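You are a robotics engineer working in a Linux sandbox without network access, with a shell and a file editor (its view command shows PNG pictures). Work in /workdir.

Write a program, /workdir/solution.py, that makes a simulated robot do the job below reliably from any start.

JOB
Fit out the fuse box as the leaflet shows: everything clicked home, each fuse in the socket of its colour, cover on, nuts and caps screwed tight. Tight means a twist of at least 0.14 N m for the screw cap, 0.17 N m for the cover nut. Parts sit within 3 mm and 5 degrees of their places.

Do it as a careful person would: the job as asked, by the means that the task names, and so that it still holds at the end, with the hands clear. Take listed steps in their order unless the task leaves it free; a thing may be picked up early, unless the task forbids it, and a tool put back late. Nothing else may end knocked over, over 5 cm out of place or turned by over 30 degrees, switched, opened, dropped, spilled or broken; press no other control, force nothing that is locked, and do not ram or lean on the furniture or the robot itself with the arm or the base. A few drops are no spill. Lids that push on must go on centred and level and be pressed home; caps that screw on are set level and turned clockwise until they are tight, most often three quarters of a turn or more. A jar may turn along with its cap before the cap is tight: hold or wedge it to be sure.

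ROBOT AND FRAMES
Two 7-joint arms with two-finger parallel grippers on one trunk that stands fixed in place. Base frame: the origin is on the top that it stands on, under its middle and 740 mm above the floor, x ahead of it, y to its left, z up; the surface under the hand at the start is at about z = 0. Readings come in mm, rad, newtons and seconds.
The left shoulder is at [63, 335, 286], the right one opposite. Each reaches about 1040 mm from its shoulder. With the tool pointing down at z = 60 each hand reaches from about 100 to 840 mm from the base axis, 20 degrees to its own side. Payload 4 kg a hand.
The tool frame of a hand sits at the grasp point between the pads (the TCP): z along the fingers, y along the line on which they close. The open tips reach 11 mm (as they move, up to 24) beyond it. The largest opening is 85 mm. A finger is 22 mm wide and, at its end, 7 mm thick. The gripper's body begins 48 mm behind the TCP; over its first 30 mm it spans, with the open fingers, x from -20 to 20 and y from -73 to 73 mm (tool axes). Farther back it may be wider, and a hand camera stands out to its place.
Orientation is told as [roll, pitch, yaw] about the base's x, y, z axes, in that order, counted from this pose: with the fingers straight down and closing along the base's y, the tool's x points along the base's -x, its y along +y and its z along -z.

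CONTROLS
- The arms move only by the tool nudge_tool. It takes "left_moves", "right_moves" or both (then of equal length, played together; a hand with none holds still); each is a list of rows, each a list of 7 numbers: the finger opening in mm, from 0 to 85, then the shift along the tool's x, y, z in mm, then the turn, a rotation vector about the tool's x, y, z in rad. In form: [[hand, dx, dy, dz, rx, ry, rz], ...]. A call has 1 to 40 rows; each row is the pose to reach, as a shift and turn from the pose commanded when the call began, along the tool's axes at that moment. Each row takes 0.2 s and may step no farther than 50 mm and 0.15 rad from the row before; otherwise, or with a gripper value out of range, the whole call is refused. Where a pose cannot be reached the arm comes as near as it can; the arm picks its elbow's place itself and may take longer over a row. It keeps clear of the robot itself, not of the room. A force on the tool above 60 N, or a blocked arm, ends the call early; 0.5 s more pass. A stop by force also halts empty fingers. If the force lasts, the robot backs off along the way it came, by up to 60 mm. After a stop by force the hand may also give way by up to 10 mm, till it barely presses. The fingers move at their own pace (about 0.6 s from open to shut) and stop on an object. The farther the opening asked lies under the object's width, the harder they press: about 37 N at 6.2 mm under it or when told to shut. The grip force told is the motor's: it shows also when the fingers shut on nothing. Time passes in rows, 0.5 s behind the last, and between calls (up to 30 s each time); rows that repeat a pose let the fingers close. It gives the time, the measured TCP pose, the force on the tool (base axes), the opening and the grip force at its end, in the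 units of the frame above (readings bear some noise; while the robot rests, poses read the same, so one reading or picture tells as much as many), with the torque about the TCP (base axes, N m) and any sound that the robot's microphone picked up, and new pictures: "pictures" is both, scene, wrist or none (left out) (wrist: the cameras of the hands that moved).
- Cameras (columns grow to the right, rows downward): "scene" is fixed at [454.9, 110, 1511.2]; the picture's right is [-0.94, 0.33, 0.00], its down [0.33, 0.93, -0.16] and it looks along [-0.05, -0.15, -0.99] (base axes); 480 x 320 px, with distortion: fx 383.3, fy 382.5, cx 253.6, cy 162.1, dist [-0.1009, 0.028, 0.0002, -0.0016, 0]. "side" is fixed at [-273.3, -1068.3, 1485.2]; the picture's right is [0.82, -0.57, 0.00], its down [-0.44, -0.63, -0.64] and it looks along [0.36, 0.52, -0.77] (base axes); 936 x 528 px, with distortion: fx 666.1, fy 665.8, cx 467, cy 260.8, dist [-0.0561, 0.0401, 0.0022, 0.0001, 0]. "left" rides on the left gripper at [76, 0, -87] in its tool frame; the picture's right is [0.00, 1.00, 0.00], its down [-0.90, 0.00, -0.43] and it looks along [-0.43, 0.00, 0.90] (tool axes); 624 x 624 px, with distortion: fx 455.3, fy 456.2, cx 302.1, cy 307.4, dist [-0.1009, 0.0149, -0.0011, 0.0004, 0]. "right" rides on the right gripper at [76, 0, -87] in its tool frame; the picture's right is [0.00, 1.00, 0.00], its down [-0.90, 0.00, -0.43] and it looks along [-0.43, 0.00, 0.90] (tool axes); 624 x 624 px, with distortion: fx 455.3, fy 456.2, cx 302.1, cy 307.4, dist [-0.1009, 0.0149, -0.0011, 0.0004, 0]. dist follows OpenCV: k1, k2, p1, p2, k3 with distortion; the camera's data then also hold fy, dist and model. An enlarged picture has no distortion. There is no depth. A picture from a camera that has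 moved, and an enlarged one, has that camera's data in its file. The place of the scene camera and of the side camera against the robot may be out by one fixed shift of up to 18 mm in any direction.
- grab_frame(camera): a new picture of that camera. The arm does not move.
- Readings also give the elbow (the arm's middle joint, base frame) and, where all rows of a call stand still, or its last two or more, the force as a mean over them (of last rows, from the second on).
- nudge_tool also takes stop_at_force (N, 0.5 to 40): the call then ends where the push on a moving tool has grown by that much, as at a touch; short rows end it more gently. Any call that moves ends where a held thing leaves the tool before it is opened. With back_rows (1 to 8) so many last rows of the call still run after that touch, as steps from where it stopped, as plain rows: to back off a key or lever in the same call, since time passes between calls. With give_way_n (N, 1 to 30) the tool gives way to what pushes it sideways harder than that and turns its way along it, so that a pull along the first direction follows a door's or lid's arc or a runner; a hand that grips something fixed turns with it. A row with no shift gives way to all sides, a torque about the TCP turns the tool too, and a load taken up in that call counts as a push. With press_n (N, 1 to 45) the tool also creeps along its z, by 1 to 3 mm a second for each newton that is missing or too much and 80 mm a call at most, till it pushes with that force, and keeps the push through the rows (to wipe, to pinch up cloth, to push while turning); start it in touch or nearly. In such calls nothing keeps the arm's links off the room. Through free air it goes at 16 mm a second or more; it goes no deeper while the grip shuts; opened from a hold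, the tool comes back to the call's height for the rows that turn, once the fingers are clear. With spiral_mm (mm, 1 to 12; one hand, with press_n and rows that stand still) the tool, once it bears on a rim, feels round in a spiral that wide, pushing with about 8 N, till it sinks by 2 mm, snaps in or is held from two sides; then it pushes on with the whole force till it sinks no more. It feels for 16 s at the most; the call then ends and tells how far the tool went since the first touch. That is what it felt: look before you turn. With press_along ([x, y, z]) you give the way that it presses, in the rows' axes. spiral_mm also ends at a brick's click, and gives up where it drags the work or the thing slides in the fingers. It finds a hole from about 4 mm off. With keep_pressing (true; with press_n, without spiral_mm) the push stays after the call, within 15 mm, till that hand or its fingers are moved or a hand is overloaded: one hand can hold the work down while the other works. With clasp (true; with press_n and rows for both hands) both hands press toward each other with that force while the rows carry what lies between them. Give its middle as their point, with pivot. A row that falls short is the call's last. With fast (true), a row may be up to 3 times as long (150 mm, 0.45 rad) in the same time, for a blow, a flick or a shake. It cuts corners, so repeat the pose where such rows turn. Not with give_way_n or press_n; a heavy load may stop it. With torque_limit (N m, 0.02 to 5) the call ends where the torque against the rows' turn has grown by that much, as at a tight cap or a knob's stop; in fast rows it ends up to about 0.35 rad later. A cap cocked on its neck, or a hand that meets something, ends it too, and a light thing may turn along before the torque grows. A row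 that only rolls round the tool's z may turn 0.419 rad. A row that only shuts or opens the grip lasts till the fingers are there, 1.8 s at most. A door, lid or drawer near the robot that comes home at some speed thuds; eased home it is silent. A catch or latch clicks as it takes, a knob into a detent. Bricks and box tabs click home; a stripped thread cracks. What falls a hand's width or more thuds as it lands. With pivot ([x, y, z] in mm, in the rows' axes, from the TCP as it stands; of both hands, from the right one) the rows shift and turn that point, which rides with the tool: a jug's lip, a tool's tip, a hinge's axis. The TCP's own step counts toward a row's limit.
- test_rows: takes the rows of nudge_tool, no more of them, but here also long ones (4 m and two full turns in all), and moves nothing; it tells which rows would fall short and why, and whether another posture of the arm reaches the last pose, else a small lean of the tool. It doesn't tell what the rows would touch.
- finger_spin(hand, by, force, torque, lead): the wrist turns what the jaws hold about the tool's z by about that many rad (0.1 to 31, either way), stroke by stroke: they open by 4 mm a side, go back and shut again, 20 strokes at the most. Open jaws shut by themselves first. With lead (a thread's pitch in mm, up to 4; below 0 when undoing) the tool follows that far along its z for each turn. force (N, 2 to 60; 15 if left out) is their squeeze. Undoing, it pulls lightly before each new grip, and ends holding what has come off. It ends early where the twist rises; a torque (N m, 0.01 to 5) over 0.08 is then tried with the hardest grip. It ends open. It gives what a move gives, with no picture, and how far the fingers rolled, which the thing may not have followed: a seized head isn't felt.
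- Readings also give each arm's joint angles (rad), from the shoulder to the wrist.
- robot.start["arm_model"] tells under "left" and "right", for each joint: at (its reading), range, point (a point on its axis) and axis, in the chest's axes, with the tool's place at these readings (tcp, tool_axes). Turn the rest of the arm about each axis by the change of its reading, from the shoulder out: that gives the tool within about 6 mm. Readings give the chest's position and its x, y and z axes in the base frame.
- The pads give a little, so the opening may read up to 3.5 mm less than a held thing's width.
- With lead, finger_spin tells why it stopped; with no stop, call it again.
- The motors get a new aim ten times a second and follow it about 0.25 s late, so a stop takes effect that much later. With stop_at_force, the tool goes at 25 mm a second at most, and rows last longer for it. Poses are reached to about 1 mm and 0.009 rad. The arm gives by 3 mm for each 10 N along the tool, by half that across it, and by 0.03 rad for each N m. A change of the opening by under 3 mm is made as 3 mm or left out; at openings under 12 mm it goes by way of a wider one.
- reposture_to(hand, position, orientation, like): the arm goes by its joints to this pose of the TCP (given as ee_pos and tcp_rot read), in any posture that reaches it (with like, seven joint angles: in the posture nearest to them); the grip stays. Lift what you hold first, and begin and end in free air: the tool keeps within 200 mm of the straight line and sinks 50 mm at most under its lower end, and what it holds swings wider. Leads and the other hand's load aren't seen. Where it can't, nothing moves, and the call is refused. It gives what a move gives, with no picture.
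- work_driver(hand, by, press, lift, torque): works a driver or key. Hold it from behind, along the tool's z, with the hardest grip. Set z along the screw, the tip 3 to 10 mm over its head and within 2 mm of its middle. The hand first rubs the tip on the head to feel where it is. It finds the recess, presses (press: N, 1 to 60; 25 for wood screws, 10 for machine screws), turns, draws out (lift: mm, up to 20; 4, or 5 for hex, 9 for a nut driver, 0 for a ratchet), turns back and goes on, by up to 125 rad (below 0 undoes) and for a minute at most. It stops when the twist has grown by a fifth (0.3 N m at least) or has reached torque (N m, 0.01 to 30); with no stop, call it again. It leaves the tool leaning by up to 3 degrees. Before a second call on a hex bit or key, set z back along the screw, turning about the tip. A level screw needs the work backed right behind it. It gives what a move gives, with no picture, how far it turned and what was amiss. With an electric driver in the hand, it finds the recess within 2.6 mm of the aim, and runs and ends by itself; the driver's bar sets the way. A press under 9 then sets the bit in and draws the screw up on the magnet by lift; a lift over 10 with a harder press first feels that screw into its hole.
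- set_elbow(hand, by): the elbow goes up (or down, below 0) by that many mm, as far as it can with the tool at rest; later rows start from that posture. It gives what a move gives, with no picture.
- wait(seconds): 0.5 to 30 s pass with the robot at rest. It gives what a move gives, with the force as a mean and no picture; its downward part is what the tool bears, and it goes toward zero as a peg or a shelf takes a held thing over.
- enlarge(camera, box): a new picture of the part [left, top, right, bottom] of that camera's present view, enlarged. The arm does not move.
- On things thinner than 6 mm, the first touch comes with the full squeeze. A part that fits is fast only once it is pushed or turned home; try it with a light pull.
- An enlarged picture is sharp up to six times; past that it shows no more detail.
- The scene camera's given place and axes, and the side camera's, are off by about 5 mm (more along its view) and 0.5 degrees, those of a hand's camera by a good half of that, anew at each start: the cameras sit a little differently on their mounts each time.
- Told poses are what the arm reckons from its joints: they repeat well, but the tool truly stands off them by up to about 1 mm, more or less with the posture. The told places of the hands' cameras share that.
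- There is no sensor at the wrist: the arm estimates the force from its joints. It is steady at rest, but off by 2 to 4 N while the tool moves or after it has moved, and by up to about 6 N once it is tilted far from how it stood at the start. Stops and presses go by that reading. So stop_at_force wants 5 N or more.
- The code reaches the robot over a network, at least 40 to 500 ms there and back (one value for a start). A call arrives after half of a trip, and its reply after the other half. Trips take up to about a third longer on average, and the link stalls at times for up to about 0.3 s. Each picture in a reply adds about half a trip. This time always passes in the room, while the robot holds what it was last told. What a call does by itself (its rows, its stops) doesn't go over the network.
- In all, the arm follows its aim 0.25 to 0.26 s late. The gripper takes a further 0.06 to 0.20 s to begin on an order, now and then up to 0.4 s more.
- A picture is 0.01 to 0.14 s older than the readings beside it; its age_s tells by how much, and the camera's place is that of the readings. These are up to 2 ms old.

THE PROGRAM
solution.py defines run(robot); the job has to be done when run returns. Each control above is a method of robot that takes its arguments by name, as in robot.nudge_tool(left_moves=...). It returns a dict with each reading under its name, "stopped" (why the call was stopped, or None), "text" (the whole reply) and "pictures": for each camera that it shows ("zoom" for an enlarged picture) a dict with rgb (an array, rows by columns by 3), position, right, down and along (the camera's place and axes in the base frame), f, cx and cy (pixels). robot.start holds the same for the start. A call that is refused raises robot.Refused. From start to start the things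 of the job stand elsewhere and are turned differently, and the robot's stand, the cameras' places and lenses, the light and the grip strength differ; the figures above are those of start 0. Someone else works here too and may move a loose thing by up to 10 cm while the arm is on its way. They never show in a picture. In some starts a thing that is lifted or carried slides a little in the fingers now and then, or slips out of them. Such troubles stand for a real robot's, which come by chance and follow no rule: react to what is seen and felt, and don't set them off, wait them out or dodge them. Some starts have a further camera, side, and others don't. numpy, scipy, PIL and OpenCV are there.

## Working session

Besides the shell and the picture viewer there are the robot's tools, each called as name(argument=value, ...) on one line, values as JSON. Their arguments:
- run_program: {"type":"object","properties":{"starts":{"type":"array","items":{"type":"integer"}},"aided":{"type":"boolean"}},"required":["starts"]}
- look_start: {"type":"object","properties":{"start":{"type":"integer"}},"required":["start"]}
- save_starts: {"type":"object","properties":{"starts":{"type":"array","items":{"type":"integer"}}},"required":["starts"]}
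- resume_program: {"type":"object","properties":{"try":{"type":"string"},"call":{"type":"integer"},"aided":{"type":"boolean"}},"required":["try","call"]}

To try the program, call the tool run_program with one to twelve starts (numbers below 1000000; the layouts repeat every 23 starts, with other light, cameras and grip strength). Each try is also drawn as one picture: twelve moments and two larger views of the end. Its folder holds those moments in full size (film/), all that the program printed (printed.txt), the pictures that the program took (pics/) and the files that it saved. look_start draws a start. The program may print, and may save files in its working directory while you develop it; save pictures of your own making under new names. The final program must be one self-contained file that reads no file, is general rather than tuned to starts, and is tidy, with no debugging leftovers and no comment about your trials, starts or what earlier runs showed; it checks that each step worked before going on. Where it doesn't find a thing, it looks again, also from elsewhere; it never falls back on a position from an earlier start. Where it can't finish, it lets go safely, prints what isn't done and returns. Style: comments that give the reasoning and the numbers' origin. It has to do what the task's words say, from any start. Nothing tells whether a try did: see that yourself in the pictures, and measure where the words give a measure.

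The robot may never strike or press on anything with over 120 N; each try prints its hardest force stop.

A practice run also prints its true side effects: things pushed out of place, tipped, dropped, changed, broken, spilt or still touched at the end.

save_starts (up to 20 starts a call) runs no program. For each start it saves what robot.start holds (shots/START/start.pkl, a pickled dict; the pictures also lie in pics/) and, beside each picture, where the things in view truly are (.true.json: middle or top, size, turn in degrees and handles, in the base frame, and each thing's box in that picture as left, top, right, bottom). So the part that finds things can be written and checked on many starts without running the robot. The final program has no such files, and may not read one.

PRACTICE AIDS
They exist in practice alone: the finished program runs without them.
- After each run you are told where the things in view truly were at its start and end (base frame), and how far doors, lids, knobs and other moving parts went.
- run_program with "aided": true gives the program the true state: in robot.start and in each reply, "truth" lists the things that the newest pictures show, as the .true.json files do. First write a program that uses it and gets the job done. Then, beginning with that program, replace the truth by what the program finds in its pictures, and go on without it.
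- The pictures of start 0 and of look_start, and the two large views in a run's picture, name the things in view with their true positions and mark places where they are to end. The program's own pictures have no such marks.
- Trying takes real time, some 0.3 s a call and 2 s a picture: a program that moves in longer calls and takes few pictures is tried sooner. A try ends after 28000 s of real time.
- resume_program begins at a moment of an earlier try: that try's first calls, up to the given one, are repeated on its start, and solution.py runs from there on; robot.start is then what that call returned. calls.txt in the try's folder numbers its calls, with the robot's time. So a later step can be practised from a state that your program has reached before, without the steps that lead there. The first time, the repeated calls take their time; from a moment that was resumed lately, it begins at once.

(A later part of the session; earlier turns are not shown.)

```bash
cd /workdir; cat src/e_chain.py src/f_room.py src/g_arm.py
```

```text
# ---------------------------------------------------------------------------- kinematics

SWIVELS = np.radians(np.arange(-90, 91, 10))  # the elbow's places round the shoulder-wrist line
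LIMIT_MARGIN = 0.06  # rad kept from each joint's end, for the robot's own small corrections
WRIST_BEND = 0.12  # rad kept from a straight wrist, where the joints beside it turn wildly


class Chain:
    """One arm's kinematics, from the model that the robot gives at the start."""

    def __init__(self, start, hand):
        model = start["arm_model"][hand]
        # Undo the angles at which the model is given: the arm then stands straight up, with
        # the joints' axes along z and y by turns.
        T, points, axes = pose(start["chest position"]), [], []
        for point, axis, angle in zip(np.array(model["point"]), unit(np.array(model["axis"])), model["at"]):
            points.append(placed(T, point))
            axes.append(T[:3, :3] @ axis)
            T = T @ twisted(np.eye(4), point, 0, -angle * axis)
        self.points = np.array(points + [placed(T, model["tcp"])])
        self.axis = np.abs(axes).argmax(1)
        self.sign = np.sign(np.array(axes)[range(7), self.axis])
        self.tool_axes = np.round(T[:3, :3] @ np.transpose(model["tool_axes"]))
        self.limits = np.array(model["range"])
        self.shoulder = np.r_[self.points[0, :2], self.points[1, 2]]
        self.upper_arm, self.forearm, self.hand = np.diff(self.points[1::2, 2])

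    def frames(self, q):
        """For postures q (count x 7): the joints' points and axes, and the tool's poses."""
        R, points, axes = np.tile(np.eye(3), (len(q), 1, 1)), [np.tile(self.points[0], (len(q), 1))], []
        for i in range(7):
            axes.append(R[:, :, self.axis[i]] * self.sign[i])
            R = R @ turn(self.axis[i], q[:, i] * self.sign[i])
            points.append(points[i] + R @ (self.points[i + 1] - self.points[i]))
        return np.stack(points[:7], 1), np.stack(axes, 1), pose(points[7], R @ self.tool_axes)

    def tool(self, q):
        return self.frames(np.atleast_2d(q))[2].reshape(np.shape(q)[:-1] + (4, 4))

    def margin(self, q):
        return np.minimum(q - self.limits[:, 0], self.limits[:, 1] - q).min(-1)

    def postures(self, T):
        """Rough postures that give the tool the pose T, and how awkward each is (in seconds,
        so that it can be weighed against travel).  The links' small offsets are left out."""
        line = T[:3, 3] - self.hand * T[:3, 2] - self.shoulder
        distance, u = length(line), unit(line)
        bend = (distance ** 2 - self.upper_arm ** 2 - self.forearm ** 2) / (2 * self.upper_arm * self.forearm)
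        if abs(bend) > 1:
            return np.zeros((0, 7)), np.zeros(0)
        elbow = np.full(len(SWIVELS), np.arccos(bend))
        top = unit(UP - u[2] * u)
        out = np.cos(SWIVELS)[:, None] * top + np.sin(SWIVELS)[:, None] * np.cross(u, top)
        along = (self.upper_arm + self.forearm * bend) / distance
        z, y = along * u + np.sqrt(1 - along ** 2) * out, np.cross(out, u)
        upper = np.stack([np.cross(y, z), y, z], 2)
        wrist = np.swapaxes(upper @ turn(1, elbow), 1, 2) @ T[:3, :3] @ self.tool_axes.T

        def angles(R, side):  # about z, y and z again; there are two solutions
            return np.c_[np.arctan2(side * R[:, 1, 2], side * R[:, 0, 2]),
                         side * np.arccos(np.clip(R[:, 2, 2], -1, 1)),
                         np.arctan2(side * R[:, 2, 1], -side * R[:, 2, 0])]

        q = np.vstack([np.c_[angles(upper, a), elbow, angles(wrist, b)]
                       for a in (1, -1) for b in (1, -1)]) * self.sign
        margin = self.margin(q)
        # The robot is most at ease with its elbow up and its joints well within their ranges.
        awkward = 8 * np.abs(np.tile(SWIVELS, 4)) + 40 * np.maximum(0.3 - margin, 0) + 6 * (np.abs(q[:, 2]) > 1.6)
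        return q[margin > 0], awkward[margin > 0]

    def follow(self, q, poses):
        """The exact postures near q for each of poses, or None if one is out of reach."""
        q = np.tile(q, (len(poses), 1))
        for _ in range(6):
            points, axes, T = self.frames(q)
            # 300 mm count as much as 1 rad.
            error = np.c_[(poses - T)[:, :3, 3] / 300,
                          Rotation.from_matrix(poses[:, :3, :3] @ np.swapaxes(T[:, :3, :3], 1, 2)).as_rotvec()]
            J = np.concatenate([np.cross(axes, T[:, None, :3, 3] - points) / 300, axes], 2)
            q += (J @ np.linalg.solve(np.swapaxes(J, 1, 2) @ J + 1e-3 * np.eye(6), error[..., None]))[..., 0]
        return q if length(error).max() < 0.003 and self.margin(q).min() > LIMIT_MARGIN else None

    def balls(self, q, carried):
        """For postures q: the column, the upper arm, the forearm and what the tool carries
        (balls in its frame), each as balls.  The radii take in the joints' housings."""
        points, _, T = self.frames(q)

        def link(a, b, count, radius):
            centres = np.linspace(a, b, count, axis=1)
            return np.concatenate([centres, np.full(centres.shape[:2] + (1,), radius)], 2)

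        foot = np.tile(self.shoulder * [1, 1, 0], (len(q), 1))
        return (link(foot, points[:, 1], 9, 50), link(points[:, 1], points[:, 3], 10, 58),
                link(points[:, 3], points[:, 5], 8, 52), balls_at(T, carried))


def balls_at(T, balls):
    centres = placed(T, balls[:, :3])
    return np.concatenate([centres, np.broadcast_to(balls[:, 3:], centres.shape[:-1] + (1,))], -1)


def travel_time(q, to):
    """Seconds that reposture_to takes, as timed."""
    return 0.7 + 2.9 * np.abs(to - q).max(-1)


# ------------------------------------------------------------------------------ the room

# The robot's camera mast between the arms, as balls: foot, bracket, leaning pole and head.
MAST = np.array([(0, 0, z, 50) for z in (5, 40)]
                + [(x, y, 97, 26) for x in range(-110, 66, 25) for y in (-12, 12)]
                + [(-23 - 0.237 * z, 0, 110 + z, 26) for z in range(0, 650, 25)]
                + [(-135, 0, 830, 80)], float)
BENCH_TOP = Thing(Body([block(3000, 3000, (-100, 0))]), np.eye(4))
# Routes keep 15 mm over this, and so over any loose part that isn't where it is believed to be.
CLUTTER = Thing(BENCH_TOP.shape, pose(70 * UP))

# The bench's free top in the box's frame; the box is screwed to it.  Beyond it lie a wall at
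# the left and at the back, and another job's things at the right.
BENCH_X, BENCH_Y = (-605, 800), (-432, 405)


def furniture(box):
    """The fixed things round the box, measured from pictures and made 10 mm or so larger."""
    leaflet = pose((0, 172, 0), turn(0, -0.515))  # it leans back; the block takes in its stand
    return [Thing(BOX, box),
            Thing(Body([block((201, 384), (50, 98), (0, 33))]), box),  # the empty fuse rack
            Thing(Body([block(222, (0, 60), (0, 355))]), box @ leaflet),
            Thing(Body([block(222, (200, BENCH_Y[1]), (0, 8))]), box),
            Thing(Body([block(60, (290, BENCH_Y[1]), (0, 200))]), box),
            Thing(Body([block((-900, BENCH_X[0]), 1500, (0, 2000))]), box),
            Thing(Body([block(1500, (BENCH_Y[1], 700), (0, 2000))]), box),
            Thing(Body([block((BENCH_X[1], 1500), BENCH_Y, (0, 350))]), box)]


# Till the box is found, the arms keep over the leaflet's height and clear of the walls as
# they would be if the robot stood as near to them as the bench allows.
UNKNOWN_ROOM = [Thing(Body([solid]), np.eye(4)) for solid in (
    block((250, 1500), 1500, (0, 320)), block((630, 1500), 1500, (0, 2000)),
    block(1500, (420, 1500), (0, 2000)))]


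def gap(balls, things, spheres, enough=30.0):
    """The least distance of each set of balls (... x count x 4) from things and from spheres
    (other balls); larger distances than enough are told as enough."""
    centres, radii = balls[..., :3], balls[..., 3]
    reach = radii.max() + enough
    low, high = centres.reshape(-1, 3).min(0) - reach, centres.reshape(-1, 3).max(0) + reach

    def near(centre, radius):
        return length(centre - np.clip(centre, low, high)) < radius

    least = np.full(radii.shape, enough)
    for thing in things:
        if near(thing.centre, thing.shape.radius):
            least = np.minimum(least, thing.distance(centres, radii + enough) - radii)
    for sphere in spheres[near(spheres[:, :3], spheres[:, 3])]:
        least = np.minimum(least, length(centres - sphere[:3]) - radii - sphere[3])
    return least.min(-1)


def gap_between(balls, others):
    """The least distance between two sets of balls (count x ... x 4), for each count."""
    a, b = balls[:, :, None], others[:, None]
    return (length(a[..., :3] - b[..., :3]) - a[..., 3] - b[..., 3]).min((1, 2))


def in_sight(eye, points, balls):
    """Whether the lines from eye to points pass all balls."""
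    rays = unit(points - eye)
    along = rays @ (balls[:, :3] - eye).T
    passes = length(balls[:, :3] - eye) ** 2 - along ** 2 > balls[:, 3] ** 2
    return (passes | (along < 0) | (along > length(points - eye)[:, None])).all(1)


# ------------------------------------------------------------------------------- the arms

class Trouble(Exception):
    """A step did not work as planned; it can be tried again."""


GIVE = 0.5  # mm that the commanded pose runs ahead for each newton pressed along the tool


class Arm:
    """One arm with its gripper and camera: its commands, and what it last read."""

    def __init__(self, robot, hand):
        self.robot, self.hand = robot, hand
        self.chain, self.camera = Chain(robot.start, hand), Camera()
        self.opening = WIDEST  # as commanded
        self.part = None  # the part in the fingers,
        self.held = None  # its pose in the tool's frame,
        self.held_width = None  # and the opening at which they stopped on it
        self.box = None  # the box's pose as this arm reckons it
        self.heard = []
        self._read(robot.start)
        self.aim = self.T  # rows count from the commanded pose, which readings only come near
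        self.adrift = False  # if the commanded pose is only roughly known, as after a push
        self.camera_pose = inverse(self.T) @ camera_pose(robot.start["pictures"][hand])

    def _read(self, reply):
        def reading(name):
            return reply[f"{self.hand}_{name}"]

        self.T = pose(reading("ee_pos"), Rotation.from_euler("xyz", reading("tcp_rot")).as_matrix() @ TOOL_DOWN)
        self.q, self.width = np.array(reading("joint angles")), reading("opening")
        self.force = np.array(reading("force"))
        self.stopped = reply.get("stopped")
        self.heard.append(str(reply.get("heard")))

    def _check(self, reply):
        """Read a move's reply, and notice if the part has left the fingers."""
        self._read(reply)
        if self.part is None:
            return
        if abs(self.width - self.held_width) > 3 or "left the tool" in (self.stopped or ""):
            part, self.part = self.part, None
            part.doubted = True
            self.lose_aim()
            raise Trouble(f"the {part.kind} slipped out of the fingers")
        self.part.T = self.T @ self.held

    def carried(self):
        """The hand and its load, as balls in the tool's frame."""
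        balls = hand_balls(self.width)
        return balls if self.part is None else np.vstack([balls, balls_at(self.held, self.part.kind.balls)])

    def balls(self):
        return np.hstack(self.chain.balls(self.q[None], self.carried()))[0]

    def go(self, q):
        """Move by the joints to a posture."""
        if self.part and q[5] * self.q[5] < 0:
            # With a load the robot only takes its wrist through the straight in a short move.
            straight = self.q + (q - self.q) * self.q[5] / (self.q[5] - q[5])
            for bend in np.sign([self.q[5], q[5]]) * WRIST_BEND:
                self._reposture(np.r_[straight[:5], bend, straight[6]])
        self._reposture(q)

    def _reposture(self, q):
        T = self.chain.tool(q)
        angles = Rotation.from_matrix(T[:3, :3] @ TOOL_DOWN).as_euler("xyz")
        reply = self.robot.reposture_to(hand=self.hand, position=T[:3, 3].tolist(),
                                        orientation=angles.tolist(), like=q.tolist())
        self.adrift = False
        self._check(reply)
        self._arrive(T)

    def move(self, T, opening=None, step=30, touch=None):
        """Move the tool straight to the pose T, by step mm a row.  With touch, stop where it
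        meets that force, and tell whether it did."""
        way = inverse(self.aim) @ T
        way = np.r_[way[:3, 3], Rotation.from_matrix(way[:3, :3]).as_rotvec()]
        count = int(min(40, max(length(way[:3]) / step, length(way[3:]) / 0.1) + 1))
        self._nudge(np.linspace(way / count, way, count), opening, **{"stop_at_force": touch} if touch else {})
        if touch and "force on the tool changed" in (self.stopped or ""):
            self.lose_aim()
            return True
        adrift = self.adrift and length(way[:3]) < 20  # a short move may have ended still in touch
        self._arrive(T)
        self.adrift = adrift
        return False

    def _arrive(self, T):
        # Neither a pose out of reach nor a mild bump stops a call, so the readings have to tell.
        slack = 6 if self.adrift else 1
        if self.stopped or length((self.T - T)[:3, 3]) > 3 * slack or angle_between(self.T, T) > 0.04 * slack:
            self.lose_aim()
            raise Trouble(f"the {self.hand} hand fell short of its aim ({self.stopped})")
        self.aim, self.adrift = self.T if self.adrift else T, False

    def lose_aim(self):
        """Reckon the commanded pose anew: it lies as far beyond the measured one as the arm
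        has given.  The next long move will show it exactly."""
        push = -self.force @ self.T[:3, 2]
        self.aim, self.adrift = self.T @ pose(GIVE * push * (push > 8) * UP), True

    def _nudge(self, rows, opening=None, **options):
        self.opening = self.opening if opening is None else opening
        moves = [[float(self.opening), *row] for row in rows.tolist()]
        self._check(self.robot.nudge_tool(**{self.hand + "_moves": moves}, **options))

    def press(self, force, seconds=1.0, **options):
        """Push along the tool with a force."""
        self._nudge(np.zeros((round(seconds / 0.2), 6)), press_n=force, **options)
        self.lose_aim()

    def fingers(self, opening):
        self._nudge(np.zeros((1, 6)), opening)
        if self.stopped:
            self.lose_aim()

    def grasp(self, part, width):
        self.fingers(0)
        # The pads' give takes up to 3.5 mm off the reading.
        if not -4 < self.width - width < 2:
            part.doubted = True
            raise Trouble(f"the fingers shut to {self.width} mm on a {part.kind} of {width} mm")
        # Shutting on it has brought the part to the middle between the pads and in line with them.
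        self.part, self.held_width = part, self.width

    def release(self, opening):
        self.part = None
        self.fingers(opening)

    def spin(self, angle, torque, lead):
        """Screw what is between the fingers in by an angle at most, and end with them open.
        Returns the angle rolled and whether the torque was reached."""
        self.part = None
        reply = self.robot.finger_spin(hand=self.hand, by=angle, force=15, torque=torque, lead=lead)
        self._read(reply)
        self.opening = self.width
        self.lose_aim()
        log("   spin", {k: v for k, v in reply.items() if not k.startswith(("left_", "right_", "chest", "text", "pict", "truth"))})  # dev
        return reply["fingers rolled"], "rose to the torque" in (self.stopped or "")

    def picture(self, rest_of_robot=None):
        """A new picture, with the hand masked out; or the whole robot, if its other balls are given."""
        picture = self.robot.grab_frame(camera=self.hand)["pictures"][self.hand]
        # The camera's told place lies up to 2 mm off that of the tool that carries it, in a
        # direction that doesn't turn with the hand.  It is the tool's place that counts.
        picture = {**picture, "position": placed(self.T, self.camera_pose[:3, 3])}
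        links = self.chain.balls(self.q[None], hand_balls(self.width))
        in_front = links[3][0] if rest_of_robot is None else np.vstack([rest_of_robot, *np.hstack(links)])
        return View(picture, self.camera, in_front)
```

```bash
cd /workdir; cat src/h_plan.py; cat tmp/dev.py tmp/build.sh
```

```text
# ------------------------------------------------------------------------------ planning

# Out of the way: the arm stands nearly straight up over its own foot.
PARKED = np.array([0, -0.05, 0, 0.55, 0, 0.6, 0])
FOLDED = np.array([0, 0, 0, 1.4, 0, 1.7, 0])  # the hand hangs 470 mm high, 320 mm from the foot
ARM_MARGIN = [0, 0, 0, 10]  # the robot stops short when one arm comes about this near to the other
BACK = 110.0  # a part this far ahead of its grip is in the middle of the hand camera's picture
LIFT = 110.0  # lifted this far, a part passes over the tallest things (96 mm)
HAND_CHANGE = 12.0  # seconds that it takes to park one arm and bring out the other
ONE_MORE_PICK = 35.0  # seconds, with an allowance for what may go wrong in it

# Places on the bench, 20 mm apart, as far as the arms reach.
CELLS = np.array(list(itertools.product(range(-260, 861, 20), range(-1060, 861, 20), [0])), float)


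TAKE, LEAVE, FIT = range(3)  # what a visit is for


class Visit:
    """How an arm comes to a part that stands at a pose, to take it or to leave it there.

    free and laden are the tool's ways out from there, with open fingers and with the part;
    q, q_free and q_laden are the postures there and at their outer ends.
    """

    def __init__(self, arm, grip, at, opening, lifts):
        self.arm, self.grip, self.at, self.opening = arm, grip, at, opening
        self.T = at @ grip.T
        back = self.T @ pose((0, 0, -BACK))
        self.free = [back] if back[2, 3] > 125 else [back, raised(back, 150 - back[2, 3])]
        self.laden = [raised(self.T, LIFT)] if lifts else self.free
        self.q = self.q_free = self.q_laden = None
        self.cost = None


def usable(tools):
    """Whether tool poses lean by 60 degrees at most, with the fingers closing on the level."""
    return (tools[..., 2, 2] < -0.48) & (np.abs(tools[..., 2, 1]) < 0.3)


def lean_cost(tools):
    """Leaning costs room and sureness; like all costs here it is reckoned in seconds."""
    return 8 * np.arccos(-tools[..., 2, 2].clip(-1, 1)) ** 2


class Planner:
    """Knows what stands where, and finds grips, postures and routes that keep clear of it."""

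    def __init__(self, arms):
        self.arms, self.in_use = arms, None
        self.box, self.furniture, self.parts = None, UNKNOWN_ROOM, []
        self.chance = np.random.default_rng(0)
        # The rest of the robot while an arm works: the mast and the other arm, parked.
        self.spheres = {self.other(arm): np.vstack(
            [MAST, np.hstack(arm.chain.balls(PARKED[None], hand_balls(WIDEST)))[0] + ARM_MARGIN]) for arm in arms}
        self.shunned = []  # arms with postures that have been tried without success

    def things(self, but=None):
        """The things whose places are known."""
        return self.furniture + [part for part in self.parts if part is not but and not part.doubted]

    def other(self, arm):
        return self.arms[arm is self.arms[0]]

    def on_bench(self, points, margin=0):
        x, y, _ = placed(inverse(self.box), points).T
        return ((x > BENCH_X[0] + margin) & (x < BENCH_X[1] - margin)
                & (y > BENCH_Y[0] + margin) & (y < BENCH_Y[1] - margin))

    @staticmethod
    def link_gap(links, things, spheres, wander=0):
        """How far the arm's links keep from things, and its hand from the arm, if the elbow
        may be so many mm out of its place."""
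        column, upper_arm, forearm, hand = links
        thicker = np.outer(np.r_[np.linspace(0, wander, 10), np.linspace(wander, 0, 8)], [0, 0, 0, 1])
        return np.minimum(gap(np.hstack([upper_arm, forearm]) + thicker, things, spheres),
                          gap_between(hand, np.hstack([column, upper_arm[:, :6]])) - 10)

    def room_at(self, arm, q, spheres):
        """For postures q, the clearance of the whole arm and its load: from the known things
        in one row, and from the clutter in another."""
        links, things = arm.chain.balls(q, arm.carried()), self.things(but=arm.part)
        return np.array([np.minimum(gap(links[3], things + [BENCH_TOP], spheres), self.link_gap(links, things, spheres)),
                         gap(links[3], [CLUTTER], MAST)])

    def posture(self, arm, T, coming_from):
        """The handiest posture for a pose in free air, or None."""
        postures, awkward = arm.chain.postures(T)
        for i in np.argsort(awkward + travel_time(coming_from, postures))[:6]:
            q = arm.chain.follow(postures[i], T[None])
            if q is not None and self.room_at(arm, q, self.spheres[arm]).min() > 20:
                return q[0]
        return None

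    def route(self, arm, goal, refused):
        """Postures by which the arm gets to the goal posture, the first not among refused; or None.

        reposture_to moves all joints evenly, and wants the tool within 200 mm of the straight
        line and at most 50 mm under its lower end.  This is a search for the quickest such
        legs, through raised and random postures, each leg checked when it comes up.
        """
        chain, spheres = arm.chain, np.vstack([MAST, self.other(arm).balls() + ARM_MARGIN])

        def passable(a, b):
            q = np.linspace(a, b, int(np.abs(b - a).max() / 0.03) + 3)
            tcp = chain.tool(q)[:, :3, 3]
            way = unit(tcp[-1] - tcp[0] + 1e-6)
            nearest = tcp[0] + np.outer(np.clip((tcp - tcp[0]) @ way, 0, length(tcp[-1] - tcp[0])), way)
            if length(tcp - nearest).max() > 170 or tcp[:, 2].min() < min(tcp[0, 2], tcp[-1, 2]) - 30:
                return False
            room = self.room_at(arm, q, spheres)
            # Near an end that has less than 15 mm of room, that has to do.
            needed = np.min([np.full(room.shape, 15.0)]
                            + [room[:, [i]] - 3 + 0.1 * length(tcp - tcp[i]) for i, end in ((0, a), (-1, b))
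                               if end is arm.q or end is goal], 0)
            return (room > needed).all()

        ends = np.array([arm.q, goal])
        lifted = [chain.follow(q, raised(chain.tool(q), np.array([height]))) for q in ends for height in (70, 160, 280)]
        near = np.vstack([ends, *(q for q in lifted if q is not None)])
        # Joint 1 swings the arm round at one height.  Joints 2, 4 and 6 draw it in, folded or
        # straight up, so that it can swing round freely.
        swung = [near + [swing, 0, 0, 0, 0, 0, 0] for swing in (-0.5, 0.5)]
        line = np.linspace(*ends, 5)
        folded, straight = (np.where(np.arange(7) % 2, np.copysign(q, line), line) for q in (FOLDED, PARKED))
        between = np.vstack([(line + folded) / 2, (folded + straight) / 2])
        vias = np.vstack([line[1:-1], near[2:], *swung, folded, straight, between,
                          np.repeat(between, 4, 0) + self.chance.normal(0, 0.3, (40, 7)),
                          np.repeat(ends, 15, 0) + self.chance.normal(0, 0.2, (30, 7))])
        vias = vias[(chain.margin(vias) > 0.1) & (np.abs(vias[:, 5]) > WRIST_BEND)
                    & (self.room_at(arm, vias, spheres).min(0) > 20)]
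        stops, reached = [arm.q, goal, *vias], set()
        # A load is carried low, so that it comes to no harm if it falls.
        tolls = 0.01 * chain.tool(np.array(stops))[:, 2, 3] * (arm.part is not None)
        queue = [(0.0, 0.0, [0])]
        while queue:
            _, time, path = heapq.heappop(queue)
            here = stops[path[-1]]
            if path[-1] in reached or len(path) > 1 and not passable(stops[path[-2]], here):
                continue
            if len(path) == 2 and any(np.array_equal(here, q) for q in refused):
                continue
            if here is goal:
                return [stops[i] for i in path[1:]]
            reached.add(path[-1])
            for i, q in enumerate(stops):
                if i not in reached:
                    then = time + travel_time(here, q) + tolls[i]
                    heapq.heappush(queue, (then + (q is not goal) * travel_time(q, goal), then, path + [i]))
        return None

    def visit(self, arm, part, grip, poses, coming_from, purpose, tolls=0):
        """The best visit to the part in this grip, standing at one of poses; or None.
        Its cost takes in the pose's toll, and the way from a posture if one is given."""
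        tools, tolls = poses @ grip.T, tolls + np.zeros(len(poses))
        poses, tools, tolls = (a[usable(tools) & (tolls < np.inf)] for a in (poses, tools, tolls))
        if len(poses) == 0:
            return None
        things, spheres = self.things(but=part), self.spheres[arm]

        def room(balls, offsets):
            if purpose == FIT:  # there the tips are meant to come close to the part's seat
                balls = balls[balls[:, 3] > 4]
            return gap(balls_at(offsets, balls), things, spheres, 10.0).min(0)

        steps = np.array([0, 8, 18, 30, 45, 65, 85, BACK])
        backing = tools @ pose(np.outer(-steps, UP))[:, None]
        shut = hand_balls(grip.width, padding=3)
        lifts = room(shut, raised(tools, steps[:, None] * LIFT / BACK)) > 1.5
        # 8 mm a side round the part if there is room, else 4.
        openings = np.minimum(grip.width + np.array([16, 8]), WIDEST)
        rooms = np.array([room(hand_balls(o, padding=3), backing) for o in openings])
        narrow = rooms[1] > rooms[0] + 2
        clear = np.minimum(rooms[narrow.astype(int), range(len(tools))], room(shut, tools[None]))
        clear = np.where(gap(balls_at(tools, shut), [BENCH_TOP], MAST) > 0.3, clear, 0)
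        costs = tolls + lean_cost(tools) + 1.5 * np.maximum(8 - clear, 0) + 2 * narrow + 4 * ~lifts
        if purpose == TAKE:
            # The camera has to see the whole part, and judges its place badly from the side.
            corners = part.shape.centre + 0.3 * CUBE * (part.shape.high - part.shape.low)
            lines = np.linspace(placed(inverse(grip.T), corners), arm.camera_pose[:3, 3] - BACK * UP, 12)
            costs += 15 * (room(np.c_[lines.reshape(-1, 3), np.full(96, 4)], tools[None]) <= 0)
            steep = -(tools @ arm.camera_pose)[:, 2, 2]
            costs += 15 * np.maximum(0.7 - steep, 0)
            clear = clear * (steep > 0.5)

        options = []
        for i in np.flatnonzero(clear > 1.5):
            postures, awkward = arm.chain.postures(tools[i])
            total = costs[i] + awkward
            if coming_from is not None:
                flips = (purpose != TAKE) & (postures[:, 5] * coming_from[5] < 0)
                total += travel_time(coming_from, postures) + 6 * flips
            for shunning, q in self.shunned:
                total += 15 * (shunning is arm) * (np.abs(postures - q).max(1) < 0.5)
            options += [(total[j], i, postures[j]) for j in np.argsort(total)[:3]]
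        best = None
        for cost, i, q in sorted(options, key=lambda option: option[0])[:16]:
            if best and best.cost <= cost:
                break
            visit = Visit(arm, grip, poses[i], openings[int(narrow[i])], lifts[i])
            q = arm.chain.follow(q, np.array([visit.T, visit.free[0], visit.free[-1], visit.laden[-1]]))
            if q is None or (q[:, 5] * np.sign(q[0, 5])).min() < WRIST_BEND:
                continue
            # In straight moves the elbow is the robot's to place.
            link_room = self.link_gap(arm.chain.balls(q, shut), things, spheres, wander=12).min()
            visit.q, _, visit.q_free, visit.q_laden = q
            visit.cost = cost + 0.7 * max(20 - link_room, 0)
            if link_room > 5 and not (best and best.cost <= visit.cost):
                best = visit
        return best

    def free_spots(self, part, near):
        """Places on the bench with room for a part and the fingers, each with its cost for
        being cramped or out of the way; the handiest first."""
        cells = CELLS[self.on_bench(CELLS, 90)]
        feet = np.array([[*arm.chain.shoulder[:2], 10, 100] for arm in self.arms])
        radius = length(part.shape.high[:2] - part.shape.centre[:2])
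        room = gap(np.c_[cells + 5 * UP, np.full(len(cells), radius)][:, None],
                   self.things(but=part), np.vstack([MAST, feet]), 90.0)
        # An arm moves most freely at about 450 mm from its foot.
        ease = np.min([np.abs(length(cells[:, :2] - foot[:2]) - 450) for foot in feet], 0)
        costs = (length(cells - part.centre) + length(cells - near) + 3 * ease) / 150 + (90 - room) / 8
        spots = []
        for i in np.argsort(costs):
            if room[i] > 25 and len(spots) < 25 and all(length(cells[i] - spot) > 80 for spot, _ in spots):
                spots.append((cells[i], costs[i]))
        return spots

    def plan(self, part, goal):
        """The next pick and place for a part, and whether that takes it to its goal; or None.

        A part goes into the box upright, held from straight above.  If it can't be taken like
        that where it is, it is first stood on a free spot; and if it can't be taken for that
        either, it is laid down another way round.  So it is home after up to two more moves."""
        kind, spots = part.kind, self.free_spots(part, goal[:3, 3])
        stands = [(pose(spot, turn(2, circle(12))) @ rest, toll) for rest in kind.rests for spot, toll in spots]

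        def leave(arm, grip, moves, coming_from=None, least=np.inf):
            """The best visit that leaves the part so many moves from home, their cost included."""
            if moves == 0:
                return self.visit(arm, part, grip, kind.equivalents(goal), coming_from, FIT) if grip.fits else None
            best, later = None, min(remaining(a, g, moves - 1) for a in self.arms for g in kind.grips)
            for i, (poses, toll) in enumerate(stands[:len(spots)] if moves == 1 else stands):
                visit = (toll + later + lean_cost(poses[0] @ grip.T) < least
                         and self.visit(arm, part, grip, poses, coming_from, LEAVE))
                if visit and toll + later + visit.cost < least:
                    after = np.min([onward(a, i, moves - 1) + HAND_CHANGE * (a is not arm) for a in self.arms], 0)
                    visit = self.visit(arm, part, grip, poses, coming_from, LEAVE, toll + after)
                    if visit and visit.cost < least:
                        best, least = visit, visit.cost
            return best

        @functools.cache
        def remaining(arm, grip, moves):
            visit = leave(arm, grip, moves)
            return visit.cost if visit else np.inf

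        @functools.cache
        def onward(arm, stand, moves):
            """What it costs for an arm to go on from each of a stand's poses."""
            poses = stands[stand][0]
            costs = np.full(1 if kind.is_round and abs(poses[0, 2, 2]) > 0.9 else len(poses), np.inf)
            for grip in sorted(kind.grips, key=lambda grip: remaining(arm, grip, moves)):
                for i in np.flatnonzero(costs > remaining(arm, grip, moves) + 3):
                    pick = self.visit(arm, part, grip, kind.equivalents(poses[i]), None, TAKE)
                    if pick:
                        costs[i] = min(costs[i], pick.cost + remaining(arm, grip, moves))
            return np.resize(costs, len(poses))

        def cost(pick):
            return pick.cost + HAND_CHANGE * (pick.arm is not self.in_use)

        picks = sorted(filter(None, (self.visit(arm, part, grip, kind.equivalents(part.T), arm.q, TAKE)
                                     for arm in self.arms for grip in kind.grips)), key=cost)
        best, least = None, np.inf
        for moves, pick in itertools.product(range(3), picks):
            before = cost(pick) + moves * ONE_MORE_PICK
            place = before < least and leave(pick.arm, pick.grip, moves, pick.q_laden, least - before)
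            if place and before + place.cost < least:
                best, least = (pick, place, moves == 0), before + place.cost
        return best


# ---- dev ----
import pickle as _pk, time as _tm, traceback as _tb
np.set_printoptions(precision=2, suppress=True, linewidth=200, legacy='1.25')
_S = dict(t=0.0, n=0, t0=_tm.time())
import builtins as _bi
def log(*a):
    _bi.print('%4d %6.1f' % (_S['n'], _S['t']), *a, file=_S.get('f'), flush=True)
def print(*a):
    log('PRINT', *a)
    if 'f' in _S and str(a[0]).startswith(('END', 'Trace', 'Not done')): _bi.print(_S['n'], *[str(x)[-300:] for x in a])
class Recorder:
    def __init__(s, robot):
        s.r = robot; s.start = robot.start; s.Refused = robot.Refused; _S['f'] = open('log.txt', 'w'); s.f = open('record.pkl', 'wb'); s.keep('start', {}, robot.start)
    def keep(s, name, k, reply):
        if isinstance(reply, dict):
            reply = dict(reply); reply['pictures'] = {c: {**p, 'rgb': cv2.imencode('.png', p['rgb'])[1]} for c, p in (reply.get('pictures') or {}).items()}
        _pk.dump((name, k, reply), s.f); s.f.flush()
    def __getattr__(s, name):
        def call(**k):
            _S['n'] += 1
            if _tm.time() - _S['t0'] > LIMIT: raise RuntimeError('time limit')
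            try: reply = getattr(s.r, name)(**k)
            except s.r.Refused as e:
                s.keep(name, k, str(e)); raise
            s.keep(name, k, reply); _S['t'] = reply.get('time_s', _S['t'])
            odd = reply.get('stopped') and 'as much as was asked' not in reply['stopped']
            if odd or 'thud' in str(reply.get('heard')) or 'crack' in str(reply.get('heard')): log('   !!', name, reply.get('stopped'), reply.get('heard'))
            return reply
        return call
_run, _fit = run, Job.fit
def _fit2(job, kind, goal):
    log('STEP', kind, 'real %.0f' % (_tm.time() - _S['t0']))
    if not any(p.installed for p in job.parts) and type(job.robot).__name__ == 'Recorder':
        _pk.dump((job.box, [(p.kind.name, p.T, p.quality) for p in job.parts], job.socket_colours), open('layout.pkl', 'wb'))
        log('SURVEY', len(job.parts), 'missing', [k.name for k in job.missing()], 'colours', job.socket_colours, 'least q %.2f' % min(p.quality for p in job.parts))
    if SURVEY_ONLY: return False
    _S['dropped'] = False; _S['step'] = _S.get('step', 0) + 1
    if _S['step'] > STEPS: return False
    ok = _fit(job, kind, goal)
    if not ok: log('FAILED', kind); _S.setdefault('failed', []).append(kind.name)
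    return ok or GO_ON and len(_S['failed']) < 4
Job.fit = _fit2
_put_in = Job.put_in
def _put_in2(job, place):
    if _S.get('drop') and not _S['dropped'] and (place.arm.part.kind is not COVER_KIND or _S['rng'].random() < .5):
        _S['dropped'] = True; arm = place.arm; part = arm.part; rng = _S['rng']
        job.travel(arm, place.q_laden)
        at = placed(inverse(job.box), place.at[:3, 3]); to = np.clip(at + rng.normal(0, 35, 3), [-110, -90, 0], [110, 90, 0])
        shift = job.box[:3, :3] @ ((to - at) * [1, 1, 0]) * (.4 if part.kind is COVER_KIND else 1)
        arm.move(pose(shift + UP * rng.uniform(0, 25)) @ arm.aim)
        log('DROP', part.kind, placed(inverse(job.box), part.centre).round())
        arm.release(min(arm.width + 12, WIDEST)); part.doubted = True
        raise Trouble('dropped on purpose')
    return _put_in(job, place)
Job.put_in = _put_in2
def run(robot):
    _S.update(t=0.0, n=0, t0=_tm.time()); key = int(abs(robot.start['left_ee_pos'][0]) * 10 + abs(robot.start['right_ee_pos'][1]) * 1000)
    _S.update(drop=key in DROP, rng=np.random.default_rng(key + int(_tm.time())))
    try: _run(Recorder(robot) if type(robot).__name__ not in ('Fake', 'Replay') else robot)
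    except Exception: print(_tb.format_exc())
    print('END sim %.0f' % _S['t'], 'real %.0f' % (_tm.time() - _S['t0']), _S.get('failed', ''))
SKIP_SCREWING = SURVEY_ONLY = GO_ON = False; DROP = []; STEPS = 99; LIMIT = 20000
#!/bin/bash
# build.sh [FLAG | NAME=value]...: dev build -> tmp/sol.py
cd /workdir; { cat src/[a-z]_*.py tmp/dev.py; for f in "$@"; do case "$f" in *=*) echo "$f";; *) echo "$f = True";; esac; done; } > tmp/sol.py
```

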